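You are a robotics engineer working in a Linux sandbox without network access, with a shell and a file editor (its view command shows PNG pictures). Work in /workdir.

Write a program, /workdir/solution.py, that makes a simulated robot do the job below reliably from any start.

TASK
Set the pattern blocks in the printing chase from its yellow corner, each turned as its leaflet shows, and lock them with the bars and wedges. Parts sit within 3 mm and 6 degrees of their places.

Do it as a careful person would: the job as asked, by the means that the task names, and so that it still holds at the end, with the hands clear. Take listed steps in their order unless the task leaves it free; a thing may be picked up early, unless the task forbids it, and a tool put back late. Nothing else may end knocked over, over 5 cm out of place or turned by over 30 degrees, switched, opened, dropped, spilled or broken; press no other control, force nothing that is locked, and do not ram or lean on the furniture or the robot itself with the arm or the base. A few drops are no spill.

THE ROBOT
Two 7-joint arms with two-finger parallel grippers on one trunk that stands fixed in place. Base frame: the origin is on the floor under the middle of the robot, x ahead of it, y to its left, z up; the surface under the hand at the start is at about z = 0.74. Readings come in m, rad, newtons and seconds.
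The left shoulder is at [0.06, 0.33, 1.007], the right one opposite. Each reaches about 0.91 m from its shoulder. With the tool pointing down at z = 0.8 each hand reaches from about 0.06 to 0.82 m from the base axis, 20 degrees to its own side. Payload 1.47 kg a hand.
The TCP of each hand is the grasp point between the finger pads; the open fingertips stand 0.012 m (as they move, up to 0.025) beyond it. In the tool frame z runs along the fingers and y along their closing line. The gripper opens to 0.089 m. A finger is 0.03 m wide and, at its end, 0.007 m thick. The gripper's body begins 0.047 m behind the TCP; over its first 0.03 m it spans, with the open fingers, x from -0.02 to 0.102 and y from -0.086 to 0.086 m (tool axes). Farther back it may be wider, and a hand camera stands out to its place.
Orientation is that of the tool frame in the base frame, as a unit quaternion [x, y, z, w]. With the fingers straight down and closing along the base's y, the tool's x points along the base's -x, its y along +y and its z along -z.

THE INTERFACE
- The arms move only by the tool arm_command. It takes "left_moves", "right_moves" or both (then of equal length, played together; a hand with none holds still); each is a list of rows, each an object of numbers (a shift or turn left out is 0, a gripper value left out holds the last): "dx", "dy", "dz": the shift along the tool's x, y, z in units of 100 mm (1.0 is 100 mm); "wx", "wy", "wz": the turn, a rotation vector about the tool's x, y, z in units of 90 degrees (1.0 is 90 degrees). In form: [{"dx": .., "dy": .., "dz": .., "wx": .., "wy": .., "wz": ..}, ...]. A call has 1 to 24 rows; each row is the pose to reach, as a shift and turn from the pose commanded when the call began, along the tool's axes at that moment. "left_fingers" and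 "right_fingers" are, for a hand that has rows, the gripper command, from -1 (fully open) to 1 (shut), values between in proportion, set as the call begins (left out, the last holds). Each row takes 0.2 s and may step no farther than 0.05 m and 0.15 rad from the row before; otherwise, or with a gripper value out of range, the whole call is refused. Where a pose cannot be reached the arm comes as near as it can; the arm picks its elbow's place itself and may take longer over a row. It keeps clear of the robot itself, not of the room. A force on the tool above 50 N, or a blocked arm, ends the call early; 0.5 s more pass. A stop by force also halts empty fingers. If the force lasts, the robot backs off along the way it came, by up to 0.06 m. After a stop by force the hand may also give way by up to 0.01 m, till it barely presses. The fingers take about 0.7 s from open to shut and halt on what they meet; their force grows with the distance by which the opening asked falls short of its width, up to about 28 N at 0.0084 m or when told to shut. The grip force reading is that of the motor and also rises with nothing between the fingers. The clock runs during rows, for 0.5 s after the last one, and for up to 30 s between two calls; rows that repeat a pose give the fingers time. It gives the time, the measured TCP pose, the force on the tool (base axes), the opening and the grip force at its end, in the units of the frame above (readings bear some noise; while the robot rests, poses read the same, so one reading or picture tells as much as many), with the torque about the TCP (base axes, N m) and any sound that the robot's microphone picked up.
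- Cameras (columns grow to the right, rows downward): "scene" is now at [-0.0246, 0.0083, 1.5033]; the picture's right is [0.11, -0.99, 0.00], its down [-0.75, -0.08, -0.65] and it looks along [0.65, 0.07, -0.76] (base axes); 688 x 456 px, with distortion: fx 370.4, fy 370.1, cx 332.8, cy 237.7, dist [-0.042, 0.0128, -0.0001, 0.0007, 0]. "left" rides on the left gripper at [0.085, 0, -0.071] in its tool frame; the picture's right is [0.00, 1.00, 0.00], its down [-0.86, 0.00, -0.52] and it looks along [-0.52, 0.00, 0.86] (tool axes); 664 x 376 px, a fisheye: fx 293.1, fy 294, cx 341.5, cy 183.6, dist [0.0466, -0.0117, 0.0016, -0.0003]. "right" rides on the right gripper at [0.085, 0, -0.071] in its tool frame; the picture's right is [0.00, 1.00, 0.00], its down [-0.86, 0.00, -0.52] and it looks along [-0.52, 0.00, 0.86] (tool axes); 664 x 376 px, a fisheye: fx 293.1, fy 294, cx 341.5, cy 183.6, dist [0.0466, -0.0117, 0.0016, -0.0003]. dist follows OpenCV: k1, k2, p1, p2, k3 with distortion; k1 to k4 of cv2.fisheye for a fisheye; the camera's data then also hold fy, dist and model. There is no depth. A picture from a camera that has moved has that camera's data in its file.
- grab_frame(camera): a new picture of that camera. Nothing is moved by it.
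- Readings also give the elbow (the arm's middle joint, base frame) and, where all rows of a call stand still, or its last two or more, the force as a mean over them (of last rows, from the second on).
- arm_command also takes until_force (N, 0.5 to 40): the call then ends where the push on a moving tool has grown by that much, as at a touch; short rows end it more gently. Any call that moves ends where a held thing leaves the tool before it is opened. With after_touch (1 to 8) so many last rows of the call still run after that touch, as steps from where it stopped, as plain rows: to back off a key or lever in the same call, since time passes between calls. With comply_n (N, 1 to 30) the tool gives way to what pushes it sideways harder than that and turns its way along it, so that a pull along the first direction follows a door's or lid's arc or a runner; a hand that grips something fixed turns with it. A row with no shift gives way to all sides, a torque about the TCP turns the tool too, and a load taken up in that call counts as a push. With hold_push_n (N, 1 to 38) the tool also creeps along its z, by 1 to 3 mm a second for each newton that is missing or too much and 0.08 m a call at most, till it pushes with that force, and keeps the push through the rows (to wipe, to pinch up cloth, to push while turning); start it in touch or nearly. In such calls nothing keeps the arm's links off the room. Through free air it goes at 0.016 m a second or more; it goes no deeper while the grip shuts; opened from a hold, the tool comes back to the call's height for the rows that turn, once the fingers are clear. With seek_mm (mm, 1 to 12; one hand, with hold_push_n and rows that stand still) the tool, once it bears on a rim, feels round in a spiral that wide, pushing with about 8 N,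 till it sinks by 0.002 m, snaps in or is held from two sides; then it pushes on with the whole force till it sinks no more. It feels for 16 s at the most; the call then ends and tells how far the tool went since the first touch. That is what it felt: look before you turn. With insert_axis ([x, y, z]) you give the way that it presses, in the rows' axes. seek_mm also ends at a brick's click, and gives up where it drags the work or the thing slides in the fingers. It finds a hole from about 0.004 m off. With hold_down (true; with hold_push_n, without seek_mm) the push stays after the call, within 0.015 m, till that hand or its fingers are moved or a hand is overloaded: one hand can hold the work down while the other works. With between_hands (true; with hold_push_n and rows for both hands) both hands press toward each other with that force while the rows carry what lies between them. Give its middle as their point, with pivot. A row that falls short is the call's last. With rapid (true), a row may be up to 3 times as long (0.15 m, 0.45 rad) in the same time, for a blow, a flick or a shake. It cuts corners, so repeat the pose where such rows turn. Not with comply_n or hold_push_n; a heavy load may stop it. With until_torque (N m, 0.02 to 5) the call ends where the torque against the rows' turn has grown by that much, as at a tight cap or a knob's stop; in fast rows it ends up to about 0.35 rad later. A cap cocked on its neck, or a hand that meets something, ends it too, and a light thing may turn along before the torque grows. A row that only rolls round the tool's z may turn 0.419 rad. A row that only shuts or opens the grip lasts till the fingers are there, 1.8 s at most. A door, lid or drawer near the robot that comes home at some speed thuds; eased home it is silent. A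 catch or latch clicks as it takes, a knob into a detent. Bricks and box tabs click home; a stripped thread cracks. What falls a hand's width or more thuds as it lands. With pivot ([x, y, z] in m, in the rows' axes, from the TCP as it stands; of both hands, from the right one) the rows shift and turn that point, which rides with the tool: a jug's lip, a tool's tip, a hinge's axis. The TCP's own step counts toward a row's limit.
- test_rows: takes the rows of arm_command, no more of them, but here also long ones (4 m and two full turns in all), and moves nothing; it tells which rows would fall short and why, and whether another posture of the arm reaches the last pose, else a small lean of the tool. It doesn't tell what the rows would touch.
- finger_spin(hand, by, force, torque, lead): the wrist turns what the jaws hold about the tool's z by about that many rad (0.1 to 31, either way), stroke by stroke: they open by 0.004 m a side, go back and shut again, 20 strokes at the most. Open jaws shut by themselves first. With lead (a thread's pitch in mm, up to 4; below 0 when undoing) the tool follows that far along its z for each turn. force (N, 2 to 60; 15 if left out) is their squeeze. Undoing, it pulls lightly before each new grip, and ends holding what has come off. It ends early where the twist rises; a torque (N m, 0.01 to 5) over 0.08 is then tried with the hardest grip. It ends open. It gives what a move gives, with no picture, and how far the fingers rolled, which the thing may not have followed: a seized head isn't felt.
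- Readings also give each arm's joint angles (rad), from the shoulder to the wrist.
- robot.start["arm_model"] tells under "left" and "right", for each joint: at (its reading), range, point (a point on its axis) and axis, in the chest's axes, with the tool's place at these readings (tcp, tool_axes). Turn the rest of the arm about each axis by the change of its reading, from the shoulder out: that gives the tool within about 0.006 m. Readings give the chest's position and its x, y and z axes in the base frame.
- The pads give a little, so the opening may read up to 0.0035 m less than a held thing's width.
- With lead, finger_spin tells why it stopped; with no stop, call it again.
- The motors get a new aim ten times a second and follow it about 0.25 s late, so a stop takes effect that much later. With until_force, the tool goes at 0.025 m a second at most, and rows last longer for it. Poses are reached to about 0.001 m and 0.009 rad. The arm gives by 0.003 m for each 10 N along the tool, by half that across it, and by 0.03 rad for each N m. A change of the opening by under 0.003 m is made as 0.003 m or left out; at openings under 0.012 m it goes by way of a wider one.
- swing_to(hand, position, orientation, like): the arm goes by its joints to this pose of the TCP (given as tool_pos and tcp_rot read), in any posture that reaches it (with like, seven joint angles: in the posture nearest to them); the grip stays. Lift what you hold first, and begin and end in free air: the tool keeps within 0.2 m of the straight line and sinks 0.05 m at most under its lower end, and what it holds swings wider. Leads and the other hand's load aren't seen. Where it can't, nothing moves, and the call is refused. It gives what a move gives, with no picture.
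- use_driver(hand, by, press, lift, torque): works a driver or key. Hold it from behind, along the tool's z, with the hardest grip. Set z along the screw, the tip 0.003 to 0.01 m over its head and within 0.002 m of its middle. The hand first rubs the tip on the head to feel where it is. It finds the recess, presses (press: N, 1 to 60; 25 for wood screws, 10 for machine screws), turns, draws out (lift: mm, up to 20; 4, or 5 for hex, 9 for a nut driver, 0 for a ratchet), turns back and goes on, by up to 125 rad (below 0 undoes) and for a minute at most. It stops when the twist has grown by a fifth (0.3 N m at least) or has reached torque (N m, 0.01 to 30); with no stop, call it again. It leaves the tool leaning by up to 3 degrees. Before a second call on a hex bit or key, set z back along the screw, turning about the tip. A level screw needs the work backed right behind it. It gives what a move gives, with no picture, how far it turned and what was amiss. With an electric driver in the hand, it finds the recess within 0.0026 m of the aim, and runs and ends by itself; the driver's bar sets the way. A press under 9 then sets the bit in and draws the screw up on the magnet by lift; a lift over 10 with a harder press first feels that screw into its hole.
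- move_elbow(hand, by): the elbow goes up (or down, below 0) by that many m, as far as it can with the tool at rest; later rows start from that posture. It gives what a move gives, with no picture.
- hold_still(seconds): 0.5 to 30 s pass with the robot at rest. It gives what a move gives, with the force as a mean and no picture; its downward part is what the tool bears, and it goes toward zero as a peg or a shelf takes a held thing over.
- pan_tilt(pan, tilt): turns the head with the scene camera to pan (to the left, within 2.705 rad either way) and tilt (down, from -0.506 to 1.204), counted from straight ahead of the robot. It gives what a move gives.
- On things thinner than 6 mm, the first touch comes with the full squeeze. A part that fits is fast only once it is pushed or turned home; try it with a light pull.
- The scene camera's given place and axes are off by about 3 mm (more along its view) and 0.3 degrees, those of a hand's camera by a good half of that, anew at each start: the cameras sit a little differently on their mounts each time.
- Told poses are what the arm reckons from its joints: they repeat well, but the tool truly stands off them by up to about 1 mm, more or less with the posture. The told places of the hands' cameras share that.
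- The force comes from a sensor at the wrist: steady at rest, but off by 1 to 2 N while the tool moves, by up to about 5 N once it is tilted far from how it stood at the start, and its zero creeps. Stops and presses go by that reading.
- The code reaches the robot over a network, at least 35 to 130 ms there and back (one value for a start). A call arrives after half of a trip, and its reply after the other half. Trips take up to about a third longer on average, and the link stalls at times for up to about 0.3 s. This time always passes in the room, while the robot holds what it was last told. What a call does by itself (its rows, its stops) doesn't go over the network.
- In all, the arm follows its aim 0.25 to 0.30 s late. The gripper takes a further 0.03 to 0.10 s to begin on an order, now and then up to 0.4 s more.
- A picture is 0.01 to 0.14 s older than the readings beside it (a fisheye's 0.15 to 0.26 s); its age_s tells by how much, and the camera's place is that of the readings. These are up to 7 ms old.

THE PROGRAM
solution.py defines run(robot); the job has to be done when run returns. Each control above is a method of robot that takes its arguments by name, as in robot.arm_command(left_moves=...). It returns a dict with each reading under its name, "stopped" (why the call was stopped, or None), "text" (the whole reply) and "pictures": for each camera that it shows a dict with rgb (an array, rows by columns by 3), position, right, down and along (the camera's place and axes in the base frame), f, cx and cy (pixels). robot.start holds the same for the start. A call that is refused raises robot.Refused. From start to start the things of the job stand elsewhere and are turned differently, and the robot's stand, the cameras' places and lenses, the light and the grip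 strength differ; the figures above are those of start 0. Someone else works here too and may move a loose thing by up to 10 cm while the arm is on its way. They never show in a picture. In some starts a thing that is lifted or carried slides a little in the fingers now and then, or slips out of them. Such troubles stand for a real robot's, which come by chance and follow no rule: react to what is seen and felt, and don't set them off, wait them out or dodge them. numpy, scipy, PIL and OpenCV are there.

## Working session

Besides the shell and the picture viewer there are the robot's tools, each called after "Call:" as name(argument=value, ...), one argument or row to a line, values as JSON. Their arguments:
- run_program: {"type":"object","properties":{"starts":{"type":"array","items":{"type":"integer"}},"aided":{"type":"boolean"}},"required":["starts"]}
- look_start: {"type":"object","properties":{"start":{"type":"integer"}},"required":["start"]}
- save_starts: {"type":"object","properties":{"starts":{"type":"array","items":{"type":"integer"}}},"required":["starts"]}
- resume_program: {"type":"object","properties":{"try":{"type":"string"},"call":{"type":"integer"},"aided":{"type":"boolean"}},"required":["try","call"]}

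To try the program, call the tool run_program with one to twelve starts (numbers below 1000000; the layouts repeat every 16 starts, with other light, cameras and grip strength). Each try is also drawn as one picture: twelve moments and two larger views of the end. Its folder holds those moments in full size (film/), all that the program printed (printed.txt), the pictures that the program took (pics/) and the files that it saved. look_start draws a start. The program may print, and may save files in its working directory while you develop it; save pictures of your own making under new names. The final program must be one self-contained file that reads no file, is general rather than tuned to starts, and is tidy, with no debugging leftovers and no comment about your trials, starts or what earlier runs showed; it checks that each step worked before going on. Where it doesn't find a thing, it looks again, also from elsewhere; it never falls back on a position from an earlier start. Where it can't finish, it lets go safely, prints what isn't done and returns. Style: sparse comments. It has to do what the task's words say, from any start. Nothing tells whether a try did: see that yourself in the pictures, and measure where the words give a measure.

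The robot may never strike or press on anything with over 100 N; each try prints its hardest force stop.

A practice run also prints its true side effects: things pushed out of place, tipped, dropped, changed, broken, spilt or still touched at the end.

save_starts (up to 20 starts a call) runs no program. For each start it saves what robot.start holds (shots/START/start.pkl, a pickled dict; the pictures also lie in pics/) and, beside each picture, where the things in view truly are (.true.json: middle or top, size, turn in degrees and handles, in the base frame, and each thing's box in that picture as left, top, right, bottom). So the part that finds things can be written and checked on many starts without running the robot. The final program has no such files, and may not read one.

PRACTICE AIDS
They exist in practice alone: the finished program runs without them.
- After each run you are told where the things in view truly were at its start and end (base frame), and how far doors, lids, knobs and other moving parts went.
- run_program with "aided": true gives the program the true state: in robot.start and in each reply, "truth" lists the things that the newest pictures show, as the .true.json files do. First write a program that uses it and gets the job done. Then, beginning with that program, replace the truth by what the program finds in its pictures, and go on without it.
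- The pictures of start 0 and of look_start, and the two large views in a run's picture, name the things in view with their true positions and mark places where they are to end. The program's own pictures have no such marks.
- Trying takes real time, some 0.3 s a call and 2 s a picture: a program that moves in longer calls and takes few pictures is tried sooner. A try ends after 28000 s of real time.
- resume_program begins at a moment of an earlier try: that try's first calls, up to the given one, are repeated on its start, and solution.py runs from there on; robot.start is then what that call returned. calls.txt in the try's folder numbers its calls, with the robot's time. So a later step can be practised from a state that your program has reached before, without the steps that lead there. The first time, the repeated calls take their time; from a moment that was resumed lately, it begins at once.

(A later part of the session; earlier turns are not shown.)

```bash
cd /workdir && cat src/e_bench.py src/e_fallen.py src/f_hand.py
```

```text
class Bench:
    """What is known of the things on the table."""

    def __init__(self, view):
        sheet = Sheet((0.2, -0.75), (1.1, 0.75), 4 * MM)
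        self.table = find_table(view, sheet)
        self.leaflet = find_leaflet(view, sheet)
        if self.leaflet is None:
            raise Trouble("the leaflet is not in sight")
        self.hide_leaflet(view)
        self.chase = find_chase(view, sheet)
        self.trays = [tray for tray in find_trays(view, sheet) if self.on_table(tray.p, 0.08)]
        if self.chase is None or not self.trays:
            raise Trouble("the chase or the trays are not in sight")
        self.parts, self.seated = [], []

    def hide_leaflet(self, view):
        view.seen[view.outline(Box("leaflet", self.leaflet.pose, self.leaflet.size + [0.02, 0.02, 0]).points(2))] = 0

    def on_table(self, point, margin):
        return cv2.pointPolygonTest(self.table, (float(point[0]), float(point[1])), True) > margin

    def in_chase(self, point):
        return (np.abs(self.chase.inverse()(point)[:2]) < OUTER).all()

    def floor_under(self, point):
        if self.in_chase(point):
            return self.chase.p[2] + CHASE_FLOOR - TABLE
        return TRAY_FLOOR if any((np.abs(tray.inverse()(point)[:2]) < TRAY_HALF).all() for tray in self.trays) else TABLE

    def rims(self):
        return walls("chase", self.chase) + [wall for tray in self.trays for wall in walls("tray", tray)]

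    def others(self, part=None):
        return [other for other in self.parts if other is not part]

    def offset(self, slot, part):
        """How far a part is from a place: x and y in the chase's frame, and the turn."""
        pose = self.chase.inverse() * part.pose
        return (pose.p - slot.pose.p)[:2], wrap(pose.yaw - slot.pose.yaw, 2 * np.pi if slot.kind in BLOCKS else np.pi)

    def occupant(self, slot):
        """The part that lies in a place, or near enough to be pushed there."""
        for part in self.parts:
            shift, turn = self.offset(slot, part)
            if part.kind == slot.kind and np.abs(shift).max() < (0.024 if part.kind in BLOCKS else 0.005) and abs(turn) < 15 * DEG:
                return part

    def move_chase(self, pose):
        change = pose * self.chase.inverse()
        for part in self.parts:
            if self.in_chase(part.pose.p):
                part.pose = change * part.pose
        self.chase = pose

    def shift_surroundings(self, shift):
        self.trays = [tray.shifted(shift) for tray in self.trays]
        self.leaflet.pose = self.leaflet.pose.shifted(shift)

    def sight_chase(self, view, held=(), spread=0):
        """Measure the chase afresh; False where the picture does not bear it out."""
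        guesses = round_about(Pose.flat(*self.chase.p[:2], TABLE, self.chase.yaw), spread)
        pose, support, visible = fit_best(view, shape_with(self.seated), guesses, (3 * MM, 3 * MM, 1.5 * MM, 0, 0, 2 * DEG),
                                          reaches=(6, 4, 3, 2, 2), boxes=self.parts + list(held), spacing=3 * MM)
        if support < (0.55 if self.seated else 0.65) or visible < (0.4 if spread else 0.1):
            return False
        self.move_chase(pose)
        return True

    def sight_trays(self, view):
        for i, tray in enumerate(self.trays):
            if np.linalg.norm((tray.p - view.pose.p)[:2]) < 0.12:
                pose, support, visible = fit_best(view, shape_of("tray"), round_about(tray, 0.01), FLAT, spacing=5 * MM)
                if support > 0.7 and visible > 0.5:
                    self.trays[i] = pose

    def sight_parts(self, view):
        """Bring the parts under a camera up to date."""
        eye = view.pose.p
        radius = min(0.3, 1.1 * (eye[2] - CHASE_TOP))
        self.hide_leaflet(view)
        for mark in yellow_mark():
            view.seen[view.outline(self.chase(np.c_[mark, np.full(4, CHASE_TOP - TABLE)]), 2)] = 0
        sheet = Sheet(eye[:2] - radius - 0.04, eye[:2] + radius + 0.04, 2 * MM)
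        fresh = []
        for _, part in sorted(find_parts(view, sheet, self.floor_under), key=lambda pair: -pair[0]):
            if self.on_table(part.pose.p, 0.01) and not any(overlap(part, other) for other in fresh):
                fresh.append(part)
        sure = []
        for part in fresh:
            boxes = self.rims() + [other for other in fresh if other is not part]
            pose, support, _ = fit_edges(view, shape_of(part.kind), part.pose, FLAT, (4, 3, 2, 2), boxes)
            if support > 0.55:
                part.pose = pose
                ends = part.pose(np.array([(x, 0, 1) for x in (-0.53, 0, 0.53)]) * part.size)
                whole = view.read(view.seen, ends).min() > 0.99 and view.read(view.seen, part.points()).mean() > 0.7
                sure += [part] * bool(whole and np.linalg.norm((part.pose.p - eye)[:2]) < radius)
        kept = [part for part in self.parts if not any(overlap(part, new) for new in sure) and not gone(view, part, radius)]
        self.parts = kept + [part for part in fresh if part in sure or not any(overlap(part, old) for old in kept)]
        return sure


def overlap(a, b):
    core = a.pose(np.array([(x, 0, 0.5) for x in np.linspace(-0.35, 0.35, 7)]) * a.size)
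    return b.distance(core).min() < 3 * MM


def same_part(part, sightings):
    """The sighting that shows a part about as it was thought to lie, or None."""
    period = 2 * np.pi if part.kind in BLOCKS else np.pi
    for new in sightings:
        turn = wrap(new.pose.yaw - part.pose.yaw, period)
        if new.kind == part.kind and np.linalg.norm(new.pose.p - part.pose.p) < 0.015 and abs(turn) < 12 * DEG:
            new.pose = Pose.flat(*new.pose.p, part.pose.yaw + turn)
            return new


def gone(view, part, radius):
    """Whether a picture shows plainly that a part is no longer where it was."""
    if part.kind in BLOCKS:
        spots = motif_outlines(part.kind)[-1]
        spots = (spots + spots[::-1]) / 2 if part.kind == "ring" else (spots + spots.mean(0)) / 2
    else:
        spots = np.outer(np.linspace(-0.4, 0.4, 9), [part.size[0], 0])
    spots = part.pose(np.c_[spots, np.full(len(spots), part.size[2])])
    seen = (view.read(view.seen, spots) > 0.99) & (np.linalg.norm((spots - view.pose.p)[:, :2], axis=1) < 0.8 * radius)
    return seen.mean() > 0.6 and view.read(view.colour(part.kind), spots)[seen].mean() < 0.2


FACES_UP = [spin(turn) for turn in np.array([(0, 0, 0), (90, 0, 0), (-90, 0, 0), (180, 0, 0), (0, 90, 0), (0, -90, 0)]) * DEG]


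class Solid:
    """A part's body about its middle: corners, planes, and edges with the two planes that meet there."""

    def __init__(self, kind):
        length, a, b = np.array([*SIZE[kind][:2], body_height(kind)]) / 2 - BEVEL
        foot = [(-a, -b), (a, -b)]
        if kind == "wedge":
            foot = [(-a, WEDGE_TAPER - b), (-WEDGE_FOOT / 2, -b), (WEDGE_FOOT / 2, -b), (a, WEDGE_TAPER - b)]
        section = np.array(foot + [(a, b), (-a, b)])
        n, run = len(section), np.roll(section, -1, 0) - section
        self.corners = np.vstack([np.c_[np.full(n, x), section] for x in (-length, length)])
        self.normals = np.vstack([unit(np.c_[np.zeros(n), run[:, 1], -run[:, 0]]), [(-1, 0, 0), (1, 0, 0)]])
        self.depths = (self.normals @ self.corners.T).max(1)
        edges = [(i, i + n, i, (i - 1) % n) for i in range(n)]
        edges += [(i + end * n, (i + 1) % n + end * n, i, n + end) for end in (0, 1) for i in range(n)]
        self.edges, self.shares, self.weights = [], [], []
        for edge in edges:
            span = np.linalg.norm(self.corners[edge[0]] - self.corners[edge[1]])
            count = int(np.clip(span / (8 * MM), 2, 9))
            self.edges += [edge] * count
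            self.shares += list((np.arange(count) + 0.5) / count)
            self.weights += [np.sqrt(span) / count] * count
        self.edges, self.shares = np.array(self.edges).T, np.array(self.shares)[:, None]

    def along_edges(self, corners):
        a, b = corners[:, self.edges[0]], corners[:, self.edges[1]]
        return a + self.shares * (b - a), b - a


class Search:
    """Looks for a part that may lie anyhow, by its edges and colour in several pictures of a place."""
    LEVEL, BINS = 0.765, 8

    def __init__(self, views, place, bench):
        self.views, self.place, self.bench = views, place[:2], bench
        self.sheet = Sheet(self.place - 0.22, self.place + 0.22, 0.9 * MM)
        self.random = np.random.default_rng(0)
        self.seen = [self.sheet.read(view, view.seen, self.LEVEL) > 0.99 for view in views]
        self.ridges = [self.edge_maps(view) for view in views]

    def edge_maps(self, view):
        """For three degrees of blur and each direction, how plainly an edge runs that way."""
        points = np.dstack([self.sheet.xy, np.full(self.sheet.xy.shape[:2], self.LEVEL)])
        image = cv2.GaussianBlur(np.log(view.read(view.rgb, points) + 25), (0, 0), 0.9)
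        gy, gx = np.gradient(image, axis=(0, 1))
        slopes = [np.linalg.norm(gy * np.cos(t) - gx * np.sin(t), axis=2) for t in np.arange(self.BINS) * np.pi / self.BINS]
        maps = []
        for slope, crosswise in zip(slopes, np.roll(slopes, self.BINS // 2, 0)):
            ridge = np.maximum(slope - 0.5 * crosswise - 0.6 * cv2.GaussianBlur(slope, (0, 0), 2.5), 0).astype(np.float32)
            ridge = 0.75 * ridge / (ridge + 0.012) + 0.25 * ridge / (cv2.dilate(ridge, np.ones((5, 5))) + 0.01)
            maps.append([cv2.GaussianBlur(cv2.dilate(ridge, np.ones((k, k))), (0, 0), 0.4 * k) for k in (5, 3, 1)])
        return np.moveaxis(maps, 0, 1)

    def cells(self, xy):
        index = np.round((xy - self.sheet.xy[0, 0]) / self.sheet.step).astype(np.int32)
        index = np.clip(index, 0, np.array(self.sheet.xy.shape[1::-1]) - 1)
        return index[..., 1], index[..., 0]

    def flatten(self, eye, points):
        return eye[:2] + (points[..., :2] - eye[:2]) * (eye[2] - self.LEVEL) / (eye[2] - points[..., 2:])

    def heights(self):
        """A map of the heights of all that is known to be there."""
        bench, heights = self.bench, np.full(self.sheet.xy.shape[:2], TABLE, np.float32)
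        floors = [Box("floor", tray, (*2 * TRAY_HALF, TRAY_FLOOR - TABLE)) for tray in bench.trays]
        floors.append(Box("floor", bench.chase, (2 * OUTER, 2 * OUTER, CHASE_FLOOR - TABLE)))
        for box in sorted(floors + bench.rims() + bench.parts, key=lambda box: box.top[2]):
            corners = (box.points(2)[:, :2] - self.sheet.xy[0, 0]) / self.sheet.step
            cv2.fillConvexPoly(heights, cv2.convexHull(np.round(corners).astype(np.int32)), float(box.top[2]))
        return heights

    def score(self, solid, colours, ground, R, p, sharpness):
        corners = np.einsum("nij,kj->nki", R, solid.corners) + p[:, None]
        edge = colour = weight = 0
        for view, seen, ridges, layer in zip(self.views, self.seen, self.ridges, colours):
            eye = view.pose.p
            facing = np.einsum("nij,ni->nj", R, eye - p) @ solid.normals.T > solid.depths + 8 * MM
            points, runs = solid.along_edges(self.flatten(eye, corners))
            ways = np.round(np.arctan2(runs[..., 1], runs[..., 0]) * self.BINS / np.pi).astype(np.int32) % self.BINS
            at = self.cells(points)
            weights = (facing[:, solid.edges[2]] | facing[:, solid.edges[3]]) * seen[at] * np.linalg.norm(runs, axis=2) ** 0.5
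            weights *= solid.weights
            edge += (weights * ridges[sharpness][(ways, *at)]).sum(1)
            colour += (weights * layer[self.cells(0.8 * points + 0.2 * points.mean(1, keepdims=True))]).sum(1)
            weight += weights.sum(1)
        points = solid.along_edges(corners)[0]
        sunk = (ground[self.cells(points[..., :2])] - points[..., 2]).max(1)
        spare = 0.5 * solid.along_edges(solid.corners[None])[1].__abs__().max(2)[0] ** 0.5 @ solid.weights
        return edge * colour / (weight + 0.5 * spare) ** 2 * ramp(sunk, 12 * MM, 2.5 * MM)

    def scatter(self, kind, solid, heights, places):
        """Poses in which a part might have come to rest at these places."""
        n, random = len(places), self.random
        R = np.array(FACES_UP)[random.integers({"bar": 2, "wedge": 5}.get(kind, 2), size=n)]
        hinges = random.integers(4, size=n) * 90 * DEG + random.normal(0, 20 * DEG, n) * (random.random(n) < 0.3)
        leans = random.uniform(0, 45 * DEG, n) * (random.random(n) < 0.6) * (1 - 0.6 * (kind == "bar") * np.abs(np.sin(hinges)))
        R = spin(np.outer(random.uniform(0, 2 * np.pi, n), UP)) @ spin(np.c_[np.cos(hinges), np.sin(hinges), 0 * leans] * leans[:, None]) @ R
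        points = solid.along_edges(np.einsum("nij,kj->nki", R, solid.corners))[0]
        z = (heights[self.cells(points[..., :2] + places[:, None])] - points[..., 2]).max(1)
        return R, np.c_[places, z]

    def climb(self, judge, R, p, rounds):
        """Keep the best poses and better each by small random steps."""
        for sharpness, keep, tries, shift, turn in rounds:
            best = np.argsort(-judge(R, p, sharpness))[:keep]
            R, p, rows = R[best], p[best], np.arange(len(best))
            for _ in range(4):
                size = self.random.random((tries, len(best), 1)) * (np.arange(tries) > 0)[:, None, None]
                turns = spin((self.random.normal(0, turn * DEG, (tries, len(best), 3)) * size).reshape(-1, 3))
                Rs = turns.reshape(tries, -1, 3, 3) @ R
                ps = p + self.random.normal(0, shift * MM, (tries, len(best), 3)) * size
                scores = judge(Rs.reshape(-1, 3, 3), ps.reshape(-1, 3), sharpness).reshape(tries, -1)
                R, p = Rs[scores.argmax(0), rows], ps[scores.argmax(0), rows]
        order = np.argsort(-scores.max(0))
        return R[order], p[order], scores.max(0)[order]

    def find(self, kind):
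        """The likeliest pose of a part of this kind, and its score."""
        solid, heights, random = Solid(kind), self.heights(), self.random
        names = ("wood", kind) if kind in BLOCKS else (kind,)
        colours = [self.sheet.read(view, np.max([view.colour(name) for name in names], 0), self.LEVEL) for view in self.views]
        judge = functools.partial(self.score, solid, colours, cv2.erode(heights, np.ones((5, 5))))
        likely = cv2.blur(sum(colours) / (sum(self.seen) + 0.5), (15, 15)) ** 3 * np.where(heights > CHASE_TOP + MM, 0.3, 1)
        likely = (likely * (np.linalg.norm(self.sheet.xy - self.place, axis=2) < 0.13)).ravel() + 1e-12
        places = self.sheet.xy.reshape(-1, 2)[random.choice(len(likely), 16000, p=likely / likely.sum())]
        _, p, _ = self.climb(judge, *self.scatter(kind, solid, heights, places), [(0, 120, 10, 3, 7)])
        places = p[random.integers(12, size=10000), :2] + random.normal(0, 5 * MM, (10000, 2))
        R, p, scores = self.climb(judge, *self.scatter(kind, solid, heights, places),
                                  [(0, 150, 10, 3, 7), (1, 50, 20, 2, 5), (2, 20, 40, 1.2, 3), (2, 8, 60, 0.6, 1.5)])
        return Pose(p[0], R[0]), scores[0]


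OPEN = 0.0888


def heading(tool):
    return np.arctan2(tool.R[0, 1], -tool.R[1, 1])


def apart(a, b):
    """Distance and angle between two poses."""
    return np.linalg.norm(a.p - b.p), Rotation.from_matrix(a.R.T @ b.R).magnitude()


class Hand:
    """One arm with its gripper and camera. `aim` is the pose last commanded, `pose` the one read."""

    def __init__(self, robot, side):
        self.robot, self.side = robot, side
        self.sign = 1 if side == "left" else -1
        self.shoulder = np.array([0.06, 0.33 * self.sign, 1.007])
        self.home = Pose((0.45, 0.42 * self.sign, 0.98), tool_turn(0, 0.35))
        self.cast, self.mounts, self.camera = None, [], []
        self.held = self.grip = None
        self.read(robot.start)
        self.aim = self.pose

    def read(self, reply):
        self.pose = Pose(reply[f"{self.side}_tool_pos"], Rotation.from_quat(reply[f"{self.side}_tcp_rot"]).as_matrix())
        self.opening = reply[f"{self.side}_opening"]
        self.force = np.array(reply[f"{self.side}_ft_force"])

    def holds(self):
        """Whether the part that was picked up is still between the fingers."""
        if self.held and abs(self.opening - SIZE[self.held][1]) > 3 * MM:
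            self.held = None
        return self.held is not None

    def extent(self):
        """Points on the fingers and on what they hold, in the tool frame."""
        fingers = np.vstack([finger_points(0), finger_points(self.opening)])
        return Box(self.held, self.grip.inverse()).points(2) if self.held else fingers

    def bearing(self, tool):
        return np.arctan2(*(tool.p - self.shoulder)[1::-1])

    def twist(self, tool):
        return wrap(heading(tool) - self.bearing(tool))

    def slack(self, tool):
        """How far within the arm's reach a pose lies."""
        if abs(self.twist(tool)) > 2.7 or self.sign * tool.p[1] < -0.27:
            return -1.0
        way = self.shoulder - tool([0, 0, -0.247])
        along = way @ tool.R[:, 2]
        return 0.640 - np.hypot(np.sqrt(way @ way - along ** 2) - 0.076, along)

    def swivel(self, a, b):
        """The turn from one pose to another by the way that the wrist can take."""
        return self.bearing(b) + self.twist(b) - self.bearing(a) - self.twist(a)

    def between(self, a, b, shares):
        first, last = (spin(-heading(tool) * UP) @ tool.R for tool in (a, b))
        lean, turn = Rotation.from_matrix(first.T @ last).as_rotvec(), self.swivel(a, b)
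        return [Pose(a.p + t * (b.p - a.p), spin((heading(a) + t * turn) * UP) @ first @ spin(t * lean)) for t in shares]

    def unfold(self):
        """Swing to the waiting place, in the posture that reaches the whole table."""
        self.read(self.robot.swing_to(hand=self.side, position=self.home.p.tolist(), like=[0, 0.1, 0, 1.8, 0, 1.0, 0],
                                      orientation=Rotation.from_matrix(self.home.R).as_quat().tolist()))
        self.aim = self.home

    def play(self, poses, opening=None, **options):
        """Go through poses, one each row; False where the arm was stopped."""
        for first in range(0, len(poses), 20):
            rows, back = [], self.aim.inverse()
            for pose in poses[first:first + 20]:
                step = back * pose
                values = np.r_[step.p / 0.1, Rotation.from_matrix(step.R).as_rotvec() / (90 * DEG)]
                rows.append(dict(zip(("dx", "dy", "dz", "wx", "wy", "wz"), values.tolist())))
            call = {f"{self.side}_moves": rows}
            if opening is not None and first == 0:
                call[f"{self.side}_fingers"] = float(np.clip(1 - 2 * opening / OPEN, -1, 1))
            reply = self.robot.arm_command(**call, **options)
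            self.read(reply)
            self.aim = pose
            if reply["stopped"] or "out of reach" in reply["text"]:
                self.aim = self.pose
                if reply["stopped"]:
                    return False
                distance, angle = apart(self.pose, pose)
                if distance > 4 * MM or angle > 3 * DEG:
                    raise Trouble(f"the {self.side} hand could not reach")
        return True

    def move(self, *goals, opening=None, rest=0):
        """Move briskly through free air."""
        poses, last = [], self.aim
        for goal in goals:
            distance, angle = apart(last, goal)
            turn = abs(self.swivel(last, goal))
            size = max(distance / 0.04, np.hypot(turn, apart(last.turned(self.swivel(last, goal) * UP), goal)[1]) / 0.135)
            t = np.linspace(0, 1, int(1.25 * size + np.sqrt(distance / 0.03)) + 2)[1:]
            poses += self.between(last, goal, t * (0.5 + 1.5 * t - t * t))
            last = goal
        if not self.play(poses + [last] * rest, opening):
            raise Trouble(f"the {self.side} hand was stopped on its way")
        self.aim = self.pose

    def feel(self, goal, guard, fine=4 * MM):
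        """Move gently, the last stretch slowest, till the goal or a touch. Gives the distance left."""
        distance, angle = apart(self.aim, goal)
        marks = np.r_[np.arange(0, min(fine, distance), 1.3 * MM), np.arange(fine, distance, 4.5 * MM)]
        shares = np.union1d(1 - marks / max(distance, 1e-9), np.linspace(1, 0, int(angle / (2 * DEG)) + 1, endpoint=False))
        if self.play(self.between(self.aim, goal, shares), until_force=guard):
            return 0.0
        return np.linalg.norm(goal.p - self.pose.p)

    def bear_down(self, force):
        """Press straight down with a force, then ease off till the fingers barely touch."""
        start = self.aim
        self.feel(start.shifted(-0.025 * UP), force, fine=0.025)
        self.play([self.aim] * 2)

    def set_fingers(self, opening):
        self.play([self.aim] * 2, opening)

    def look(self):
        """A picture with the fingers masked; `view.tool` is the tool's pose in it."""
        reply = self.robot.grab_frame(camera=self.side)
        picture = reply["pictures"][self.side]
        if self.cast is None:
            self.cast = colour_cast(picture)
        view = View(picture, self.cast)
        self.camera.append(self.pose.inverse() * view.pose)
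        camera = Pose(np.median([c.p for c in self.camera], 0), Rotation.from_matrix([c.R for c in self.camera]).mean().as_matrix())
        view.tool = view.pose * camera.inverse()
        if self.opening > OPEN - MM and len(self.mounts) < 7:
            mount = mounting(view, view.tool, OPEN)
            self.mounts += [mount.p] if mount else []
        view.pose = view.pose * Pose(np.median(self.mounts, 0) if self.mounts else (0, 0, 0))
        for body in finger_bodies(self.opening):
            view.seen[view.outline(view.tool(body), 1)] = 0
        return view
```

```bash
cd /workdir && cat src/g_plan.py src/h_job.py
```

```text
CARRY, TOUCH = 0.798, 3 * MM
TILTS = np.array([20, 30, 10, 0, 38]) * DEG
ALONG_ROW, DOWN_COLUMN = np.array([1.0, 0, 0]), np.array([0, -1.0, 0])

Grip = namedtuple("Grip", "pose width merit")
Step = namedtuple("Step", "pose guard leeway")
Plan = namedtuple("Plan", "score hand part grip place slot")


@functools.cache
def grips(kind):
    """Ways to hold a part by its top, as poses of the tool in the part's frame."""
    depths = {"bar": (5.5, 4), "wedge": (7.5, 5.5)}.get(kind, (11, 8))
    found, width = [], SIZE[kind][1]
    for yaw, tilt, depth in itertools.product(np.arange(0, 360, 90 if kind in BLOCKS else 180) * DEG, TILTS, depths):
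        turn, forward = tool_turn(yaw, tilt), spin(yaw * UP)[:, 0]
        points = finger_points(width) @ turn.T
        rise = body_height(kind) - depth * MM - points[:, 2].min()
        low = points[points[:, 2] + rise < SIZE[kind][2]] @ forward
        for bias in (0, -2.5, 2.5) if kind in BLOCKS else (0,):
            pose = Pose(rise * UP + forward * (bias * MM - (low.min() + low.max()) / 2), turn)
            ideal = 20 * DEG if kind in BLOCKS else 10 * DEG
            found.append(Grip(pose, width, -1.5 * abs(tilt - ideal) - 0.5 * (depth != depths[0]) - 0.02 * abs(bias)))
    return found


def closing_axis(place, grip):
    """The chase's axis along which the fingers close, and the other one; both lead away from the yellow corner."""
    return (ALONG_ROW, DOWN_COLUMN) if abs((place * grip).R[0, 1]) > 0.7 else (DOWN_COLUMN, ALONG_ROW)


def block_route(slot, grip):
    """Down a finger's room away from the next block, then sideways up to the other neighbour."""
    side, edge = closing_axis(slot.pose, grip)
    beside_block = slot.across if side is ALONG_ROW else slot.down
    start = slot.pose.shifted(side * (17 * MM if beside_block else 3 * MM) + edge * 3 * MM + 0.7 * MM * UP)
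    if slot.across == slot.down == 3:
        over = (CHASE_TOP - CHASE_FLOOR + MM) * UP
        touch = start.shifted(over - 4.2 * MM * edge)
        return [Step(start.shifted(over), 4, 2 * MM), Step(touch, 2.5, 4 * MM), Step(touch.shifted(-over), 5, 6 * MM)]
    touch = start.shifted(-4.2 * MM * edge)
    steps = [Step(start, 4, 6 * MM), Step(touch, 2.5, 5 * MM)]
    return steps + [Step(touch.shifted(-4.2 * MM * side), 2.5, 5 * MM)] * (not beside_block)


def outward(slot):
    """The way from the blocks to a bar's or wedge's place."""
    return ALONG_ROW if slot.pose.p[0] > 0 else DOWN_COLUMN


def dip_route(slot, place, grip):
    """Sideways up to the neighbour, one end down into the recess, along to its end, then level."""
    length, width, _ = SIZE[slot.kind]
    sink, gap, floor, ease = np.array((6, 3.5, 27.5, 1.2) if slot.kind == "bar" else (3.5, 2.5, 23.5, 0.3)) * MM
    ahead, out, wall = place.R[:, 0] * np.sign(grip.R[0, 0]), outward(slot), CHASE_TOP - CHASE_FLOOR

    def lowest(pose, least):
        return pose.shifted(UP * max(least, place.p[2] + floor - (pose * grip)(finger_points(width))[:, 2].min()))

    tipped = place.turned(np.cross(UP, ahead) * np.arcsin((sink + 3 * MM) / length), place.p + ahead * length / 2)
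    high, dipped = (lowest(tipped, z).shifted(-gap * ahead) for z in (wall + 2 * MM, wall - sink))
    side, end = (ease - TOUCH) * out, (gap + TOUCH) * ahead
    return [Step(high.shifted(3.5 * MM * out), 4, 1.5 * MM), Step(high.shifted(-TOUCH * out), 2.5, TOUCH + 3 * MM),
            Step(dipped.shifted(side), 5, 1.5 * MM), Step(dipped.shifted(side + end), 2.5, gap + TOUCH),
            Step(lowest(place, MM).shifted(side + (TOUCH + 1.2 * MM) * ahead), 7, 3 * MM)]


class Planner:
    """Chooses hands, grips and paths. `snags` are tool poses at which something has gone wrong."""

    def __init__(self, bench, hands):
        self.bench, self.hands, self.snags = bench, hands, []

    def route(self, kind, place, slot, grip):
        """The steps that bring a part to a place: a slot's, in the chase's frame, or a free one on the table."""
        if slot is None:
            return [Step(place.shifted(-MM * UP), 3, 5 * MM)]
        steps = block_route(slot, grip) if kind in BLOCKS else dip_route(slot, place, grip)
        return [step._replace(pose=self.bench.chase * step.pose) for step in steps]

    def leaflet_room(self, tool, opening, held=None):
        points = tool(hand_points(opening))
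        return clearance(points if held is None else np.vstack([points, held]), [self.bench.leaflet])

    def ease(self, hand, tools):
        """Merit of a hand for these poses, or None where one is out of its reach."""
        slack = min(hand.slack(tool) for tool in tools)
        if slack < 0:
            return None
        snags = sum(hand is other and distance < 0.025 and angle < 8 * DEG
                    for other, snag in self.snags for distance, angle in [min(apart(snag, tool) for tool in tools)])
        return min(slack, 0.03) / 0.04 - snags

    def effort(self, hand, tool):
        return np.linalg.norm(tool.p - hand.aim.p) + 0.15 * abs(hand.swivel(hand.aim, tool))

    def pick_room(self, part, grip):
        """The best opening for a pick and the room that the fingers then have."""
        tool, boxes = part.pose * grip.pose, self.bench.rims() + self.bench.others(part)
        if self.leaflet_room(tool, OPEN) < 6 * MM:
            return -1.0, 0.0
        shut = clearance(tool(finger_points(grip.width)), boxes)
        return max((min(spare / 2 - 0.5 * MM, shut, clearance(tool(finger_points(grip.width + spare)), boxes)), grip.width + spare)
                   for spare in (9 * MM, 6.5 * MM, 4.5 * MM))

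    def place_room(self, kind, steps, slot, grip, part=None):
        """The room that the fingers have along a route, and the tool's poses."""
        width, tools = SIZE[kind][1], [step.pose * grip for step in steps]
        others = self.bench.others(part)
        if slot is not None and kind not in BLOCKS:
            others = [other for other in others if not self.bench.in_chase(other.pose.p)]
        boxes = others + (self.bench.rims() if kind in BLOCKS else [])
        room = min(clearance(tool(finger_points(opening)), boxes) for tool in tools for opening in (width, width + 5 * MM))
        if self.leaflet_room(tools[0], width + 5 * MM) < 6 * MM:
            room = -1.0
        return room, tools + [self.over(tools[0], steps[0].pose)]

    def over(self, tool, part):
        """The tool's pose with the part raised to carrying height."""
        return tool.shifted(UP * (CARRY - part.p[2]))

    def placings(self, kind, places, slot, hands):
        """For each grip and hand the best place, as {(grip's index, hand): (merit, place)}."""
        best = {}
        for (index, grip), place in itertools.product(enumerate(grips(kind)), places):
            steps = self.route(kind, place, slot, grip.pose)
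            if max(hand.slack(steps[0].pose * grip.pose) for hand in hands) < 0:
                continue
            room, tools = self.place_room(kind, steps, slot, grip.pose)
            for hand in hands if room > 0.3 * MM else ():
                ease = self.ease(hand, tools)
                if ease is not None:
                    merit = ease + min(room, 2.5 * MM) / (2.5 * MM) + grip.merit
                    best[index, hand] = max(best.get((index, hand), (-np.inf,)), (merit, place), key=lambda pair: pair[0])
        return best

    def transfer(self, parts, placings, slot=None):
        """The best plan that takes one of the parts to one of the placings, or None."""
        plans = []
        for part in parts:
            rooms = {}
            for (index, hand), (merit, place) in placings.items():
                grip = grips(part.kind)[index]
                tool = part.pose * grip.pose
                above = self.over(tool, part.pose)
                ease = self.ease(hand, [tool, above])
                if ease is None:
                    continue
                if index not in rooms:
                    rooms[index] = self.pick_room(part, grip)[0]
                if rooms[index] > 0.5 * MM:
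                    end = (place if slot is None else self.bench.chase * place) * grip.pose
                    effort = self.effort(hand, above) + 0.1 * abs(hand.swivel(tool, end))
                    plans.append(Plan(merit + ease + min(rooms[index], 3 * MM) / (2 * MM) - effort, hand, part, grip, place, slot))
        return max(plans, key=lambda plan: plan.score, default=None)

    def free_spot(self, kind, part=None):
        """The free place on the table that lies nearest to both shoulders' middle reach."""
        boxes, radius = self.bench.rims() + self.bench.others(part), SIZE[kind][0] / 2 + 0.012
        ring = radius * np.array([(np.cos(t), np.sin(t), 0) for t in np.arange(16) * np.pi / 8])
        disc = np.vstack([ring, ring / 2, [(0, 0, 0)]]) + 8 * MM * UP
        spots = [np.array([x, y, TABLE]) for x in np.arange(0.35, 0.56, 0.02) for y in np.arange(-0.3, 0.31, 0.02)]
        for spot in sorted(spots, key=lambda spot: np.hypot(spot[0] - 0.45, 0.6 * spot[1])):
            if self.bench.on_table(spot, radius + 0.02) and clearance(spot + disc, boxes) >= 0.02:
                return spot
        raise Trouble("there is no free place on the table")

    def spots(self, kind, part=None):
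        spot = self.free_spot(kind, part)
        return [Pose.flat(*spot, yaw) for yaw in np.arange(0, 360, 45) * DEG]

    def plan(self, slot, parts):
        """A plan to fill a slot with one of the parts, or one that sets it down for a better grip."""
        places = [slot.pose] + [slot.pose.turned(np.pi * UP)] * (slot.kind not in BLOCKS)
        placings = self.placings(slot.kind, places, slot, self.hands)
        if not placings:
            raise Trouble(f"no hand can reach the place of the {slot.name}")
        direct = self.transfer(parts, placings, slot)
        if direct is not None and direct.score > 1.5:
            return direct
        onward = [(self.transfer([Box(slot.kind, spot)], placings, slot), spot) for spot in self.spots(slot.kind)]
        onward = sorted([(plan.score, spot) for plan, spot in onward if plan], key=lambda pair: -pair[0])
        good = [spot for score, spot in onward if score > onward[0][0] - 0.4]
        detour = self.transfer(parts, self.placings(slot.kind, good, None, self.hands)) if good else None
        if direct is not None and (detour is None or direct.score > min(detour.score, onward[0][0]) - 1.2):
            return direct
        return detour

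    def stance(self, place_tool, ideal_tilt, yaws):
        """The best hand and pose for work with shut fingers; `place_tool` gives poses and merits for a turn of the tool."""
        options = []
        for yaw, tilt in itertools.product(yaws, TILTS):
            for tools, merit in place_tool(tool_turn(yaw, tilt)):
                if self.leaflet_room(tools[0], 0) > 6 * MM:
                    for hand in self.hands:
                        ease = self.ease(hand, tools + [tools[0].shifted(0.04 * UP)])
                        if ease is not None:
                            options.append((merit + ease - abs(tilt - ideal_tilt) - 3 * self.effort(hand, tools[0]), hand, tools))
        if not options:
            raise Trouble("no hand can get at the part")
        return max(options, key=lambda option: option[0])[1:]

    def push(self, part, way, distance):
        """A hand with the first and last poses of its tool for pushing a block with the back of its shut fingers."""
        boxes, sideways = self.bench.rims() + self.bench.others(part), np.cross(UP, way)
        back = part.pose.p + way * (((part.points(2) - part.pose.p) @ way).min())

        def place_tool(turn):
            points = finger_points(0) @ turn.T
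            boss = np.abs(points @ way) > 8 * MM
            rise = part.size[2] + 1.5 * MM - points[boss, 2].min()
            low = points[points[:, 2] + rise < part.size[2]] @ sideways
            for bias in np.array([0, -3, 3]) * MM:
                start = Pose(back + rise * UP - 10 * MM * way + sideways * (bias - (low.min() + low.max()) / 2), turn)
                end = start.shifted(way * (distance + 5 * MM))
                room = min(clearance(tool(finger_points(0)), boxes) for tool in (start, end))
                if room > 0.3 * MM:
                    yield [start, end], min(room, 3 * MM) / (3 * MM) - 30 * abs(bias)

        return self.stance(place_tool, 20 * DEG, np.arctan2(way[1], way[0]) + np.array([90, -90]) * DEG)

    def press(self, top, yaw):
        """A hand and the pose in which its shut fingers touch a point from above."""
        def place_tool(turn):
            points = finger_points(0) @ turn.T
            yield [Pose(top - points[points[:, 2] < points[:, 2].min() + 0.2 * MM].mean(0), turn)], 0.0

        hand, (tool,) = self.stance(place_tool, 0.0, yaw + np.array([0, np.pi]))
        return hand, tool

    def vantage(self, hand, point, height):
        """A pose from which a hand's camera looks down on a point, or as near to it as the hand can get."""
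        tool = Pose((point[0] - 0.04, point[1], height), tool_turn(0, 0.5))
        inward = unit(([0.35, 0.2 * hand.sign, height] - tool.p) + 1e-6)
        for _ in range(60):
            if hand.slack(tool) > 0.01 and self.leaflet_room(tool, OPEN) > 0.019:
                break
            tool = tool.shifted(0.01 * inward)
        return tool

    def path(self, hand, goal):
        """Waypoints to a goal that keep within reach and away from the leaflet."""
        def worst(tools):
            rooms = [self.leaflet_room(tool, OPEN, hand.held and Box(hand.held, tool * hand.grip.inverse()).points()) for tool in tools]
            return min(min(rooms) - 6 * MM, min(hand.slack(tool) for tool in tools))

        options, bound = [], min(0, worst([hand.aim, goal])) - MM
        for pull in (0, 0.03, 0.07, 0.12, 0.2):
            vias = [tool.shifted(pull * unit((hand.shoulder - tool.p) * [1, 0.5, 0])) for tool in (hand.aim, goal)] * (pull > 0)
            stops = [hand.aim] + vias + [goal]
            room = worst([tool for a, b in zip(stops, stops[1:]) for tool in hand.between(a, b, np.linspace(0, 1, 9))])
            if room >= bound:
                return stops[1:]
            options.append((room, stops[1:]))
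        return max(options, key=lambda option: option[0])[1]


SKIM = 0.784


def raised(tool, points, height):
    """The tool's pose shifted so that the lowest of its points stands at a height."""
    return tool.shifted(UP * (height - tool(points)[:, 2].min()))


class Job:
    def __init__(self, robot):
        self.robot, self.slots = robot, forme()
        self.hands = [Hand(robot, side) for side in ("left", "right")]
        self.bench = self.planner = self.active = None

    def rise(self, hand):
        """Go straight up till the fingers and their load are over everything."""
        clear = raised(hand.aim, hand.extent(), CARRY)
        if clear.p[2] > hand.aim.p[2] + 0.008:
            hand.move(clear)

    def park(self, hand):
        if apart(hand.aim, hand.home)[0] > 0.01:
            self.rise(hand)
            hand.move(*self.planner.path(hand, hand.home), opening=OPEN)

    def travel(self, hand, *goals, opening=None, rest=0):
        for other in self.hands:
            if other is not hand:
                self.park(other)
        self.active = hand
        self.rise(hand)
        hand.move(*self.planner.path(hand, goals[0]), *goals[1:], opening=opening, rest=rest)

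    def look_down(self, point, height, hand=None):
        hand = hand or self.hands[int(point[1] < 0)]
        self.travel(hand, self.planner.vantage(hand, point, height), opening=OPEN, rest=2)
        return hand.look()

    def read_scene(self):
        for pan, tilt in ((0, 0.85), (0.2, 0.7), (-0.2, 1.0), (0, 0.6)):
            self.robot.pan_tilt(pan=pan, tilt=tilt)
            self.robot.hold_still(seconds=0.5)
            picture = self.robot.grab_frame(camera="scene")["pictures"]["scene"]
            try:
                return Bench(View(picture, colour_cast(picture)))
            except Trouble as trouble:
                last = trouble
        raise last

    def survey(self):
        for hand in self.hands:
            hand.unfold()
        bench = self.bench = self.read_scene()
        self.planner = Planner(bench, self.hands)
        rough = bench.chase
        if bench.sight_chase(self.look_down(rough.p + [-0.03, 0.02, 0], 0.93), spread=0.02):
            bench.shift_surroundings((bench.chase.p - rough.p) * [1, 1, 0])
        for tray in sorted(bench.trays, key=lambda tray: -tray.p[1] * rough.p[1]):
            for ahead in (-0.07, 0.05):
                view = self.look_down(tray.p + [ahead, 0.04 * np.sign(tray.p[1]), 0], 0.93)
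                bench.sight_trays(view)
                bench.sight_parts(view)

    def take(self, plan):
        """Pick a part up; False where the picture shows it otherwise than planned."""
        hand, grip, bench = plan.hand, plan.grip, self.bench
        self.travel(hand, self.planner.over(plan.part.pose * grip.pose, plan.part.pose), opening=OPEN, rest=2)
        part = same_part(plan.part, bench.sight_parts(hand.look()))
        if part is None:
            if plan.part in bench.parts:
                self.planner.snags.append((hand, hand.aim))
            return False
        room, opening = self.planner.pick_room(part, grip)
        if room < 0.3 * MM:
            return False
        tool = part.pose * grip.pose
        hand.move(raised(tool, finger_points(opening), SKIM), opening=opening, rest=1)
        if hand.feel(tool, 4, fine=0) > 1.5 * MM:
            raise Trouble(f"the fingers met something beside a {part.kind}")
        hand.set_fingers(0)
        if abs(hand.opening - grip.width) > 2 * MM:
            hand.set_fingers(max(opening, hand.opening + 4 * MM))
            raise Trouble(f"the fingers missed a {part.kind}")
        hand.held, hand.grip = part.kind, grip.pose
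        bench.parts.remove(part)
        return True

    def check_held(self, hand):
        kind = hand.held
        if not hand.holds():
            raise Trouble(f"a {kind} slipped out of the fingers")

    def put(self, hand, place, slot):
        """Carry the held part to a place and let go of it there."""
        kind, bench = hand.held, self.bench
        first = self.planner.route(kind, place, slot, hand.grip)[0].pose
        self.travel(hand, self.planner.over(first * hand.grip, first), rest=2)
        self.check_held(hand)
        view = hand.look()
        grip = find_grip(view, kind, hand.grip)
        if grip is None and slot is not None:
            raise Trouble(f"the {kind} in the fingers cannot be made out")
        grip = hand.grip = grip or hand.grip
        if slot is not None and not bench.sight_chase(view, [Box(kind, view.tool * grip.inverse())]):
            raise Trouble("the chase cannot be made out")
        steps = self.planner.route(kind, place, slot, grip)
        hand.move(raised(steps[0].pose * grip, hand.extent(), SKIM))
        offset = np.zeros(3)
        for step in steps:
            goal = (step.pose * grip).shifted(offset)
            short = hand.feel(goal, step.guard)
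            self.check_held(hand)
            if short > step.leeway:
                raise Trouble(f"the {kind} met something on its way")
            offset += hand.aim.p - goal.p
        return self.release(hand)

    def release(self, hand):
        pose = hand.aim * hand.grip.inverse()
        part = Box(hand.held, Pose.flat(*pose.p[:2], self.bench.floor_under(pose.p), pose.yaw))
        hand.set_fingers(part.size[1] + 5 * MM)
        hand.held = None
        self.bench.parts.append(part)
        self.rise(hand)
        return part

    def push(self, part, way, distance):
        """Slide a block along with the back of the shut fingers."""
        hand, (start, end) = self.planner.push(part, way, distance)
        points = finger_points(0)
        self.travel(hand, raised(start, points, CARRY), raised(start, points, SKIM), opening=0, rest=1)
        if hand.feel(start, 4, fine=0) > 3 * MM:
            raise Trouble(f"the fingers met something behind a {part.kind}")
        short = hand.feel(end, 3)
        part.pose = part.pose.shifted(way * np.clip(distance + 2 * MM - short, 0, distance))
        hand.move(hand.aim.shifted(-4.5 * MM * way))
        self.rise(hand)
        return hand

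    def inspect(self, hand):
        """Look at the chase from where a hand has worked."""
        self.travel(hand, raised(hand.aim, finger_points(0), CARRY + 0.03), opening=OPEN, rest=3)
        view = hand.look()
        self.bench.sight_chase(view)
        return self.bench.sight_parts(view)

    def lags(self, slot, part):
        """The ways toward the yellow corner, each with the distance that a block has yet to go, longest first."""
        shift = np.r_[self.bench.offset(slot, part)[0], 0]
        return sorted([(shift @ axis, -self.bench.chase.R @ axis) for axis in (ALONG_ROW, DOWN_COLUMN)], key=lambda lag: -lag[0])

    def seat_block(self, slot, hand):
        for attempt in range(4):
            part = self.bench.occupant(slot)
            if part is None:
                raise Trouble(f"the {slot.name} is not in its place")
            distance, way = self.lags(slot, part)[0]
            if distance > (1.6 + 0.3 * attempt) * MM:
                hand = self.push(part, way, distance)
            elif attempt:
                return
            self.inspect(hand)
        raise Trouble(f"the {slot.name} does not close up")

    def press(self, top, yaw, force):
        """Press on a point with the shut fingers. Gives how far over that point they came to rest."""
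        hand, tool = self.planner.press(top, yaw)
        points = finger_points(0)
        self.travel(hand, raised(tool, points, CARRY), raised(tool, points, SKIM + 4 * MM), opening=0, rest=1)
        hand.feel(tool.shifted(-4 * MM * UP), 4, fine=10 * MM)
        if force:
            hand.bear_down(force)
        height = hand.pose.p[2] - tool.p[2]
        self.rise(hand)
        return hand, height

    def seat_lock(self, slot, hand):
        self.inspect(hand)
        part = self.bench.occupant(slot)
        if part is None:
            raise Trouble(f"the {slot.name} is not in its place")
        hand, height = self.press(part.top, part.pose.yaw, 30 if slot.kind == "wedge" else 0)
        if height > 2 * MM:
            raise Trouble(f"the {slot.name} does not go down")
        if slot.kind == "bar":
            lag = self.bench.offset(slot, part)[0] @ outward(slot)[:2]
            hand = self.push(part, -self.bench.chase.R @ outward(slot), max(lag, 0) + MM)
        self.inspect(hand)

    def set_down(self, hand):
        spots = self.planner.spots(hand.held)
        self.put(hand, max(spots, key=lambda spot: min(hand.slack(spot * hand.grip), 0.03) - 0.01 * abs(hand.swivel(hand.aim, spot * hand.grip))), None)

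    def recover(self):
        """Empty the hand, and look again at the place of the trouble."""
        hand = self.active
        place = hand.aim.p
        hand.play([hand.aim] * 2)
        if hand.holds():
            self.set_down(hand)
        for height, shift in ((0.90, [-0.03, 0, 0]), (0.90, [0.04, 0, 0])):
            view = self.look_down(place + shift, height, hand)
            if self.bench.in_chase(place):
                self.bench.sight_chase(view)
            self.bench.sight_parts(view)

    def loose(self, kind):
        return [part for part in self.bench.parts if part.kind == kind and not self.bench.in_chase(part.pose.p)]

    def fill(self, slot):
        """One attempt at a slot."""
        hand = min(self.hands, key=lambda hand: np.linalg.norm(hand.aim.p - self.bench.chase.p))
        if self.bench.occupant(slot) is None:
            plan = self.planner.plan(slot, self.loose(slot.kind))
            if plan is None:
                raise Trouble(f"no {slot.kind} can be gripped")
            hand = plan.hand
            if not self.take(plan):
                return
            self.put(hand, plan.place, plan.slot)
            if plan.slot is None:
                return
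        (self.seat_block if slot.kind in BLOCKS else self.seat_lock)(slot, hand)
        self.bench.seated.append(slot)

    def work(self):
        self.survey()
        for slot in self.slots:
            for _ in range(6):
                if slot not in self.bench.seated:
                    try:
                        self.fill(slot)
                    except Trouble:
                        self.recover()
            if slot not in self.bench.seated:
                raise Trouble(f"the {slot.name} could not be set")


def run(robot):
    job = Job(robot)
    try:
        job.work()
    except Trouble as trouble:
        print(trouble)
    for hand in job.hands:
        job.park(hand)
```

```bash
cd /workdir && cat dev.py t20.py t22.py exp_drop.py lg.sh; ls runs; grep -h "fingers 0" runs/008_start*/log.txt | awk '{print $6}' | sort -n | uniq -c | tr '\n' ' '
```

```text
import glob, json, sys, time
import numpy as np
from PIL import Image
np.set_printoptions(precision=2,suppress=True,linewidth=200)
_src=''.join(open(f).read() for f in sorted(glob.glob('/workdir/src/[a-z]_*.py')))
open('/workdir/built.py','w').write(_src)
sys.path.insert(0,'/workdir')
from built import *
from cam import load
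def truth(i):
    seen={}
    for c in ['scene','left','right']:
        for t in json.load(open(f'/workdir/shots/{i%16}/pics/000_{c}.true.json'))['things']:
            seen[(t['name'],tuple(t['centre']))]=t
    return list(seen.values())
def tile(ims,path='/workdir/v/a.png',nc=4):
    ims=[np.dstack([i]*3) if i.ndim==2 else i for i in ims]
    h=max(i.shape[0] for i in ims)+2; w=max(i.shape[1] for i in ims)+2
    W=np.zeros((h*((len(ims)+nc-1)//nc),w*nc,3),np.uint8)
    for k,i in enumerate(ims): W[(k//nc)*h:(k//nc)*h+i.shape[0],(k%nc)*w:(k%nc)*w+i.shape[1]]=np.clip(i,0,255)
    Image.fromarray(W).save(path)
def ortho(v,img,z,xr,yr,res):
    X,Y=np.meshgrid(np.arange(xr[1],xr[0],-res),np.arange(yr[1],yr[0],-res),indexing='ij')
    return v.read(img,np.stack([X,Y,X*0+z],-1))
import pickle
def looks(run):
    """{call: (view, bench, state)} loader for a run folder"""
    S=pickle.load(open(f'/workdir/runs/{run}/states.pkl','rb')); files=sorted(f for f in glob.glob(f'/workdir/runs/{run}/pics/*.png') if '/000_' not in f and 'scene' not in f)
    files.sort(key=lambda f:int(f.split('/')[-1].split('_')[0]))
    return {s['n']:(s,f) for s,f in zip(S,files[-len(S):])}
def restore(entry):
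    s,f=entry; v=View(load(f),s['cast']); v.pose=Pose(*s['pose']); v.tool=Pose(*s['tool'])
    assert np.allclose(v.picture['position'],s['position'],atol=1e-3)
    for b in finger_bodies(s['opening']): v.seen[v.outline(v.tool(b),1)]=0
    B=Bench.__new__(Bench); B.chase=Pose(*s['chase']); B.trays=[Pose(*t) for t in s['trays']]; B.table=s['table']
    B.leaflet=Box('leaflet',Pose(*s['leaflet']),(LEAFLET_HEIGHT,LEAFLET_WIDTH,.02)); B.parts=[Box(k,Pose(*p)) for k,p in s['parts']]; B.seated=[]
    return v,B,s
from dev import *
import re
def drops(run):
    L=looks(run); out=[]
    for l in open(f'/workdir/runs/{run}/log.txt'):
        m=re.match(r'\[(\d+) \d+\] DROP (\w+) \((.*)\)',l)
        if m:
            n=int(m[1]); ks=[k for k in L if k>n][:4]
            out.append((m[2],np.array(eval(m[3]))*MM,[L[k] for k in ks]))
    return out
if __name__=='__main__':
    ims=[]
    for i in (6,7,9):
        for kind,p,es in drops(f'009_start{i}'):
            v,B,s=restore(es[0]); c=v.project([*p[:2],.76]).astype(int); x0=np.clip(c[0]-90,0,664-180); y0=np.clip(c[1]-90,0,376-180)
            im=v.raw[y0:y0+180,x0:x0+180].copy().astype(np.uint8); cv2.putText(im,f'{len(ims)} {kind}',(3,14),0,.5,(255,255,255),1); ims.append(im)
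    tile(ims,nc=7)
from t20 import *
from multiprocessing import Pool
D=[d for i in (6,7,9) for d in drops(f'009_start{i}')]
def drawsolid(v,kind,pose,im,sc,col=(255,0,255)):
    so=Solid(kind); C=pose(so.corners); f=so.normals@pose.inverse()(v.pose.p)>so.depths
    for e in set(map(tuple,so.edges.T)):
        if f[e[2]] or f[e[3]]:
            q=((v.project(np.linspace(C[e[0]],C[e[1]],6))+.5)*sc-.5).round().astype(np.int32); cv2.polylines(im,[q],False,col,1)
def one(k):
    kind,p,es=D[k]; R=[restore(e) for e in es]; V=[r[0] for r in R]; B=R[-1][1]
    tr=R[-1][2]['truth']
    B.parts=[q for q in B.parts if not(q.kind==kind and np.linalg.norm((q.pose.p-p)[:2])<0.035)]
    t0=time.time(); S=Search(V,p+[0.02,-0.02,0],B); t1=time.time(); pose,sc=S.find(kind); t2=time.time()
    c=[np.array(t['centre'])-pose.p for t in tr if t['name'].startswith(kind)]
    e=min(c,key=np.linalg.norm)*1000 if c else None
    v=V[0]; im=v.raw.clip(0,255).astype(np.uint8).copy(); drawsolid(v,kind,pose,im,1)
    c=v.project(pose.p).astype(int); x0=np.clip(c[0]-90,0,664-180); y0=np.clip(c[1]-90,0,376-180)
    im=im[y0:y0+180,x0:x0+180].copy(); cv2.putText(im,f'{k} {kind} {sc:.2f}',(3,14),0,.5,(255,255,255),1)
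    return im,f'{k} {kind} {sc:.2f} z {pose.p[2]*1000:.0f} up {pose.R[2]} err {None if e is None else e.round()} t {t1-t0:.1f} {t2-t1:.1f}'
if __name__=='__main__':
    ks=list(map(int,sys.argv[1:])) or range(len(D))
    with Pool(2) as P: r=P.map(one,ks)
    print(*[x[1] for x in r],sep='\n'); tile([x[0] for x in r],nc=7)


def _tr(job, hand, poses, tag):
    rows = []
    for pose in poses:
        step = hand.aim.inverse() * pose
        v = np.r_[step.p / 0.1, Rotation.from_matrix(step.R).as_rotvec() / (90 * DEG)]
        rows.append(dict(zip(("dx", "dy", "dz", "wx", "wy", "wz"), v.tolist())))
    o = job.robot.test_rows(**{hand.side + "_moves": rows})
    _log("TEST", tag, list(o.keys())[:8], o["text"][:500])

def work(job):
    _T["job"] = job
    job.survey()
    L, R = job.hands
    _tr(job, R, R.between(R.aim, Pose((0.599, 0.0735, 0.84), tool_turn(165.7 * DEG, 20 * DEG)), np.linspace(0, 1, 7)[1:]), "far")
    for t in (60, -30):
        _tr(job, R, R.between(R.aim, Pose((0.45, -0.05, 0.77), tool_turn(30 * DEG, t * DEG)), np.linspace(0, 1, 7)[1:]), t)
    b, P = job.bench, job.planner
    rng = np.random.default_rng(int(abs(b.chase.p[0]) * 1e5))
    kinds = ["point", "wedge", "leaf", "ring", "bar", "point", "wedge", "ring", "point", "leaf", "bar", "point"]
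    used = []
    for i, kind in enumerate(kinds):
        try:
            parts = [p for p in job.loose(kind) if all(np.linalg.norm((p.pose.p - u)[:2]) > 0.035 for u in used)]
            plan = P.transfer(parts, P.placings(kind, P.spots(kind)[:3], None, job.hands))
            if plan is None or not job.take(plan): continue
            hand = plan.hand
            job.rise(hand)
            tray = min(b.trays, key=lambda t: abs(t.p[1] - hand.aim.p[1]))
            mode = rng.integers(4)
            target = tray.p + [rng.uniform(-.12, .06), rng.uniform(-.12, .12), 0] if mode < 2 else tray.p + [rng.uniform(-.1, .05), -hand.sign * rng.uniform(.105, .17), 0] if mode == 2 else b.chase.p + [rng.uniform(-.1, .03), rng.uniform(-.1, .1), 0]
            goal = Pose((*target[:2], hand.aim.p[2]), hand.aim.R).turned(UP * rng.uniform(-.5, .5))
            if hand.slack(goal) < 0 or P.leaflet_room(goal, OPEN) < 0.01: goal = hand.aim
            job.travel(hand, goal)
            _log("DROP", kind, _f((hand.aim * hand.grip.inverse()).p))
            place = (hand.aim * hand.grip.inverse()).p
            used.append(place)
            hand.set_fingers(SIZE[kind][1] + 0.02); hand.held = None
            for shift in ([-0.06, 0, 0], [0, 0.06, 0], [0.06, 0, 0], [0, -0.06, 0]):
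                v = job.look_down(place + shift, 0.87, hand)
                if shift[0] < 0: b.sight_parts(v)
        except Trouble as e:
            _log("T", e)
            for h in job.hands:
                job.rise(h); h.set_fingers(OPEN); h.held = None
Job.work = work
#!/bin/bash
# lg.sh run from to [pattern to drop]
awk -v a=$2 -v b=$3 '{n=substr($1,2)+0; if (n>=a && n<=b) print}' /workdir/runs/$1/log.txt | grep -v "${4:-parts }" | sed 's/   */ /g; s/ cpu [0-9.]*//; s/^\[\([0-9]*\) [0-9]*\]/\1/' | cut -c1-${5:-150}
002_start3
003_start0
004_start0
005_start0
006_start1
006_start2
006_start3
006_start4
006_start5
006_start6
006_start7
006_start8
007_start0
007_start1
007_start2
008_start0
008_start1
008_start2
008_start3
008_start4
008_start5
009_start6
009_start7
009_start9
      1 0.0      12 16.8       2 16.9       6 17.1      11 17.2       5 23.9       2 24.0       4 24.1      32 35.9      33 36.0      35 36.1 
```

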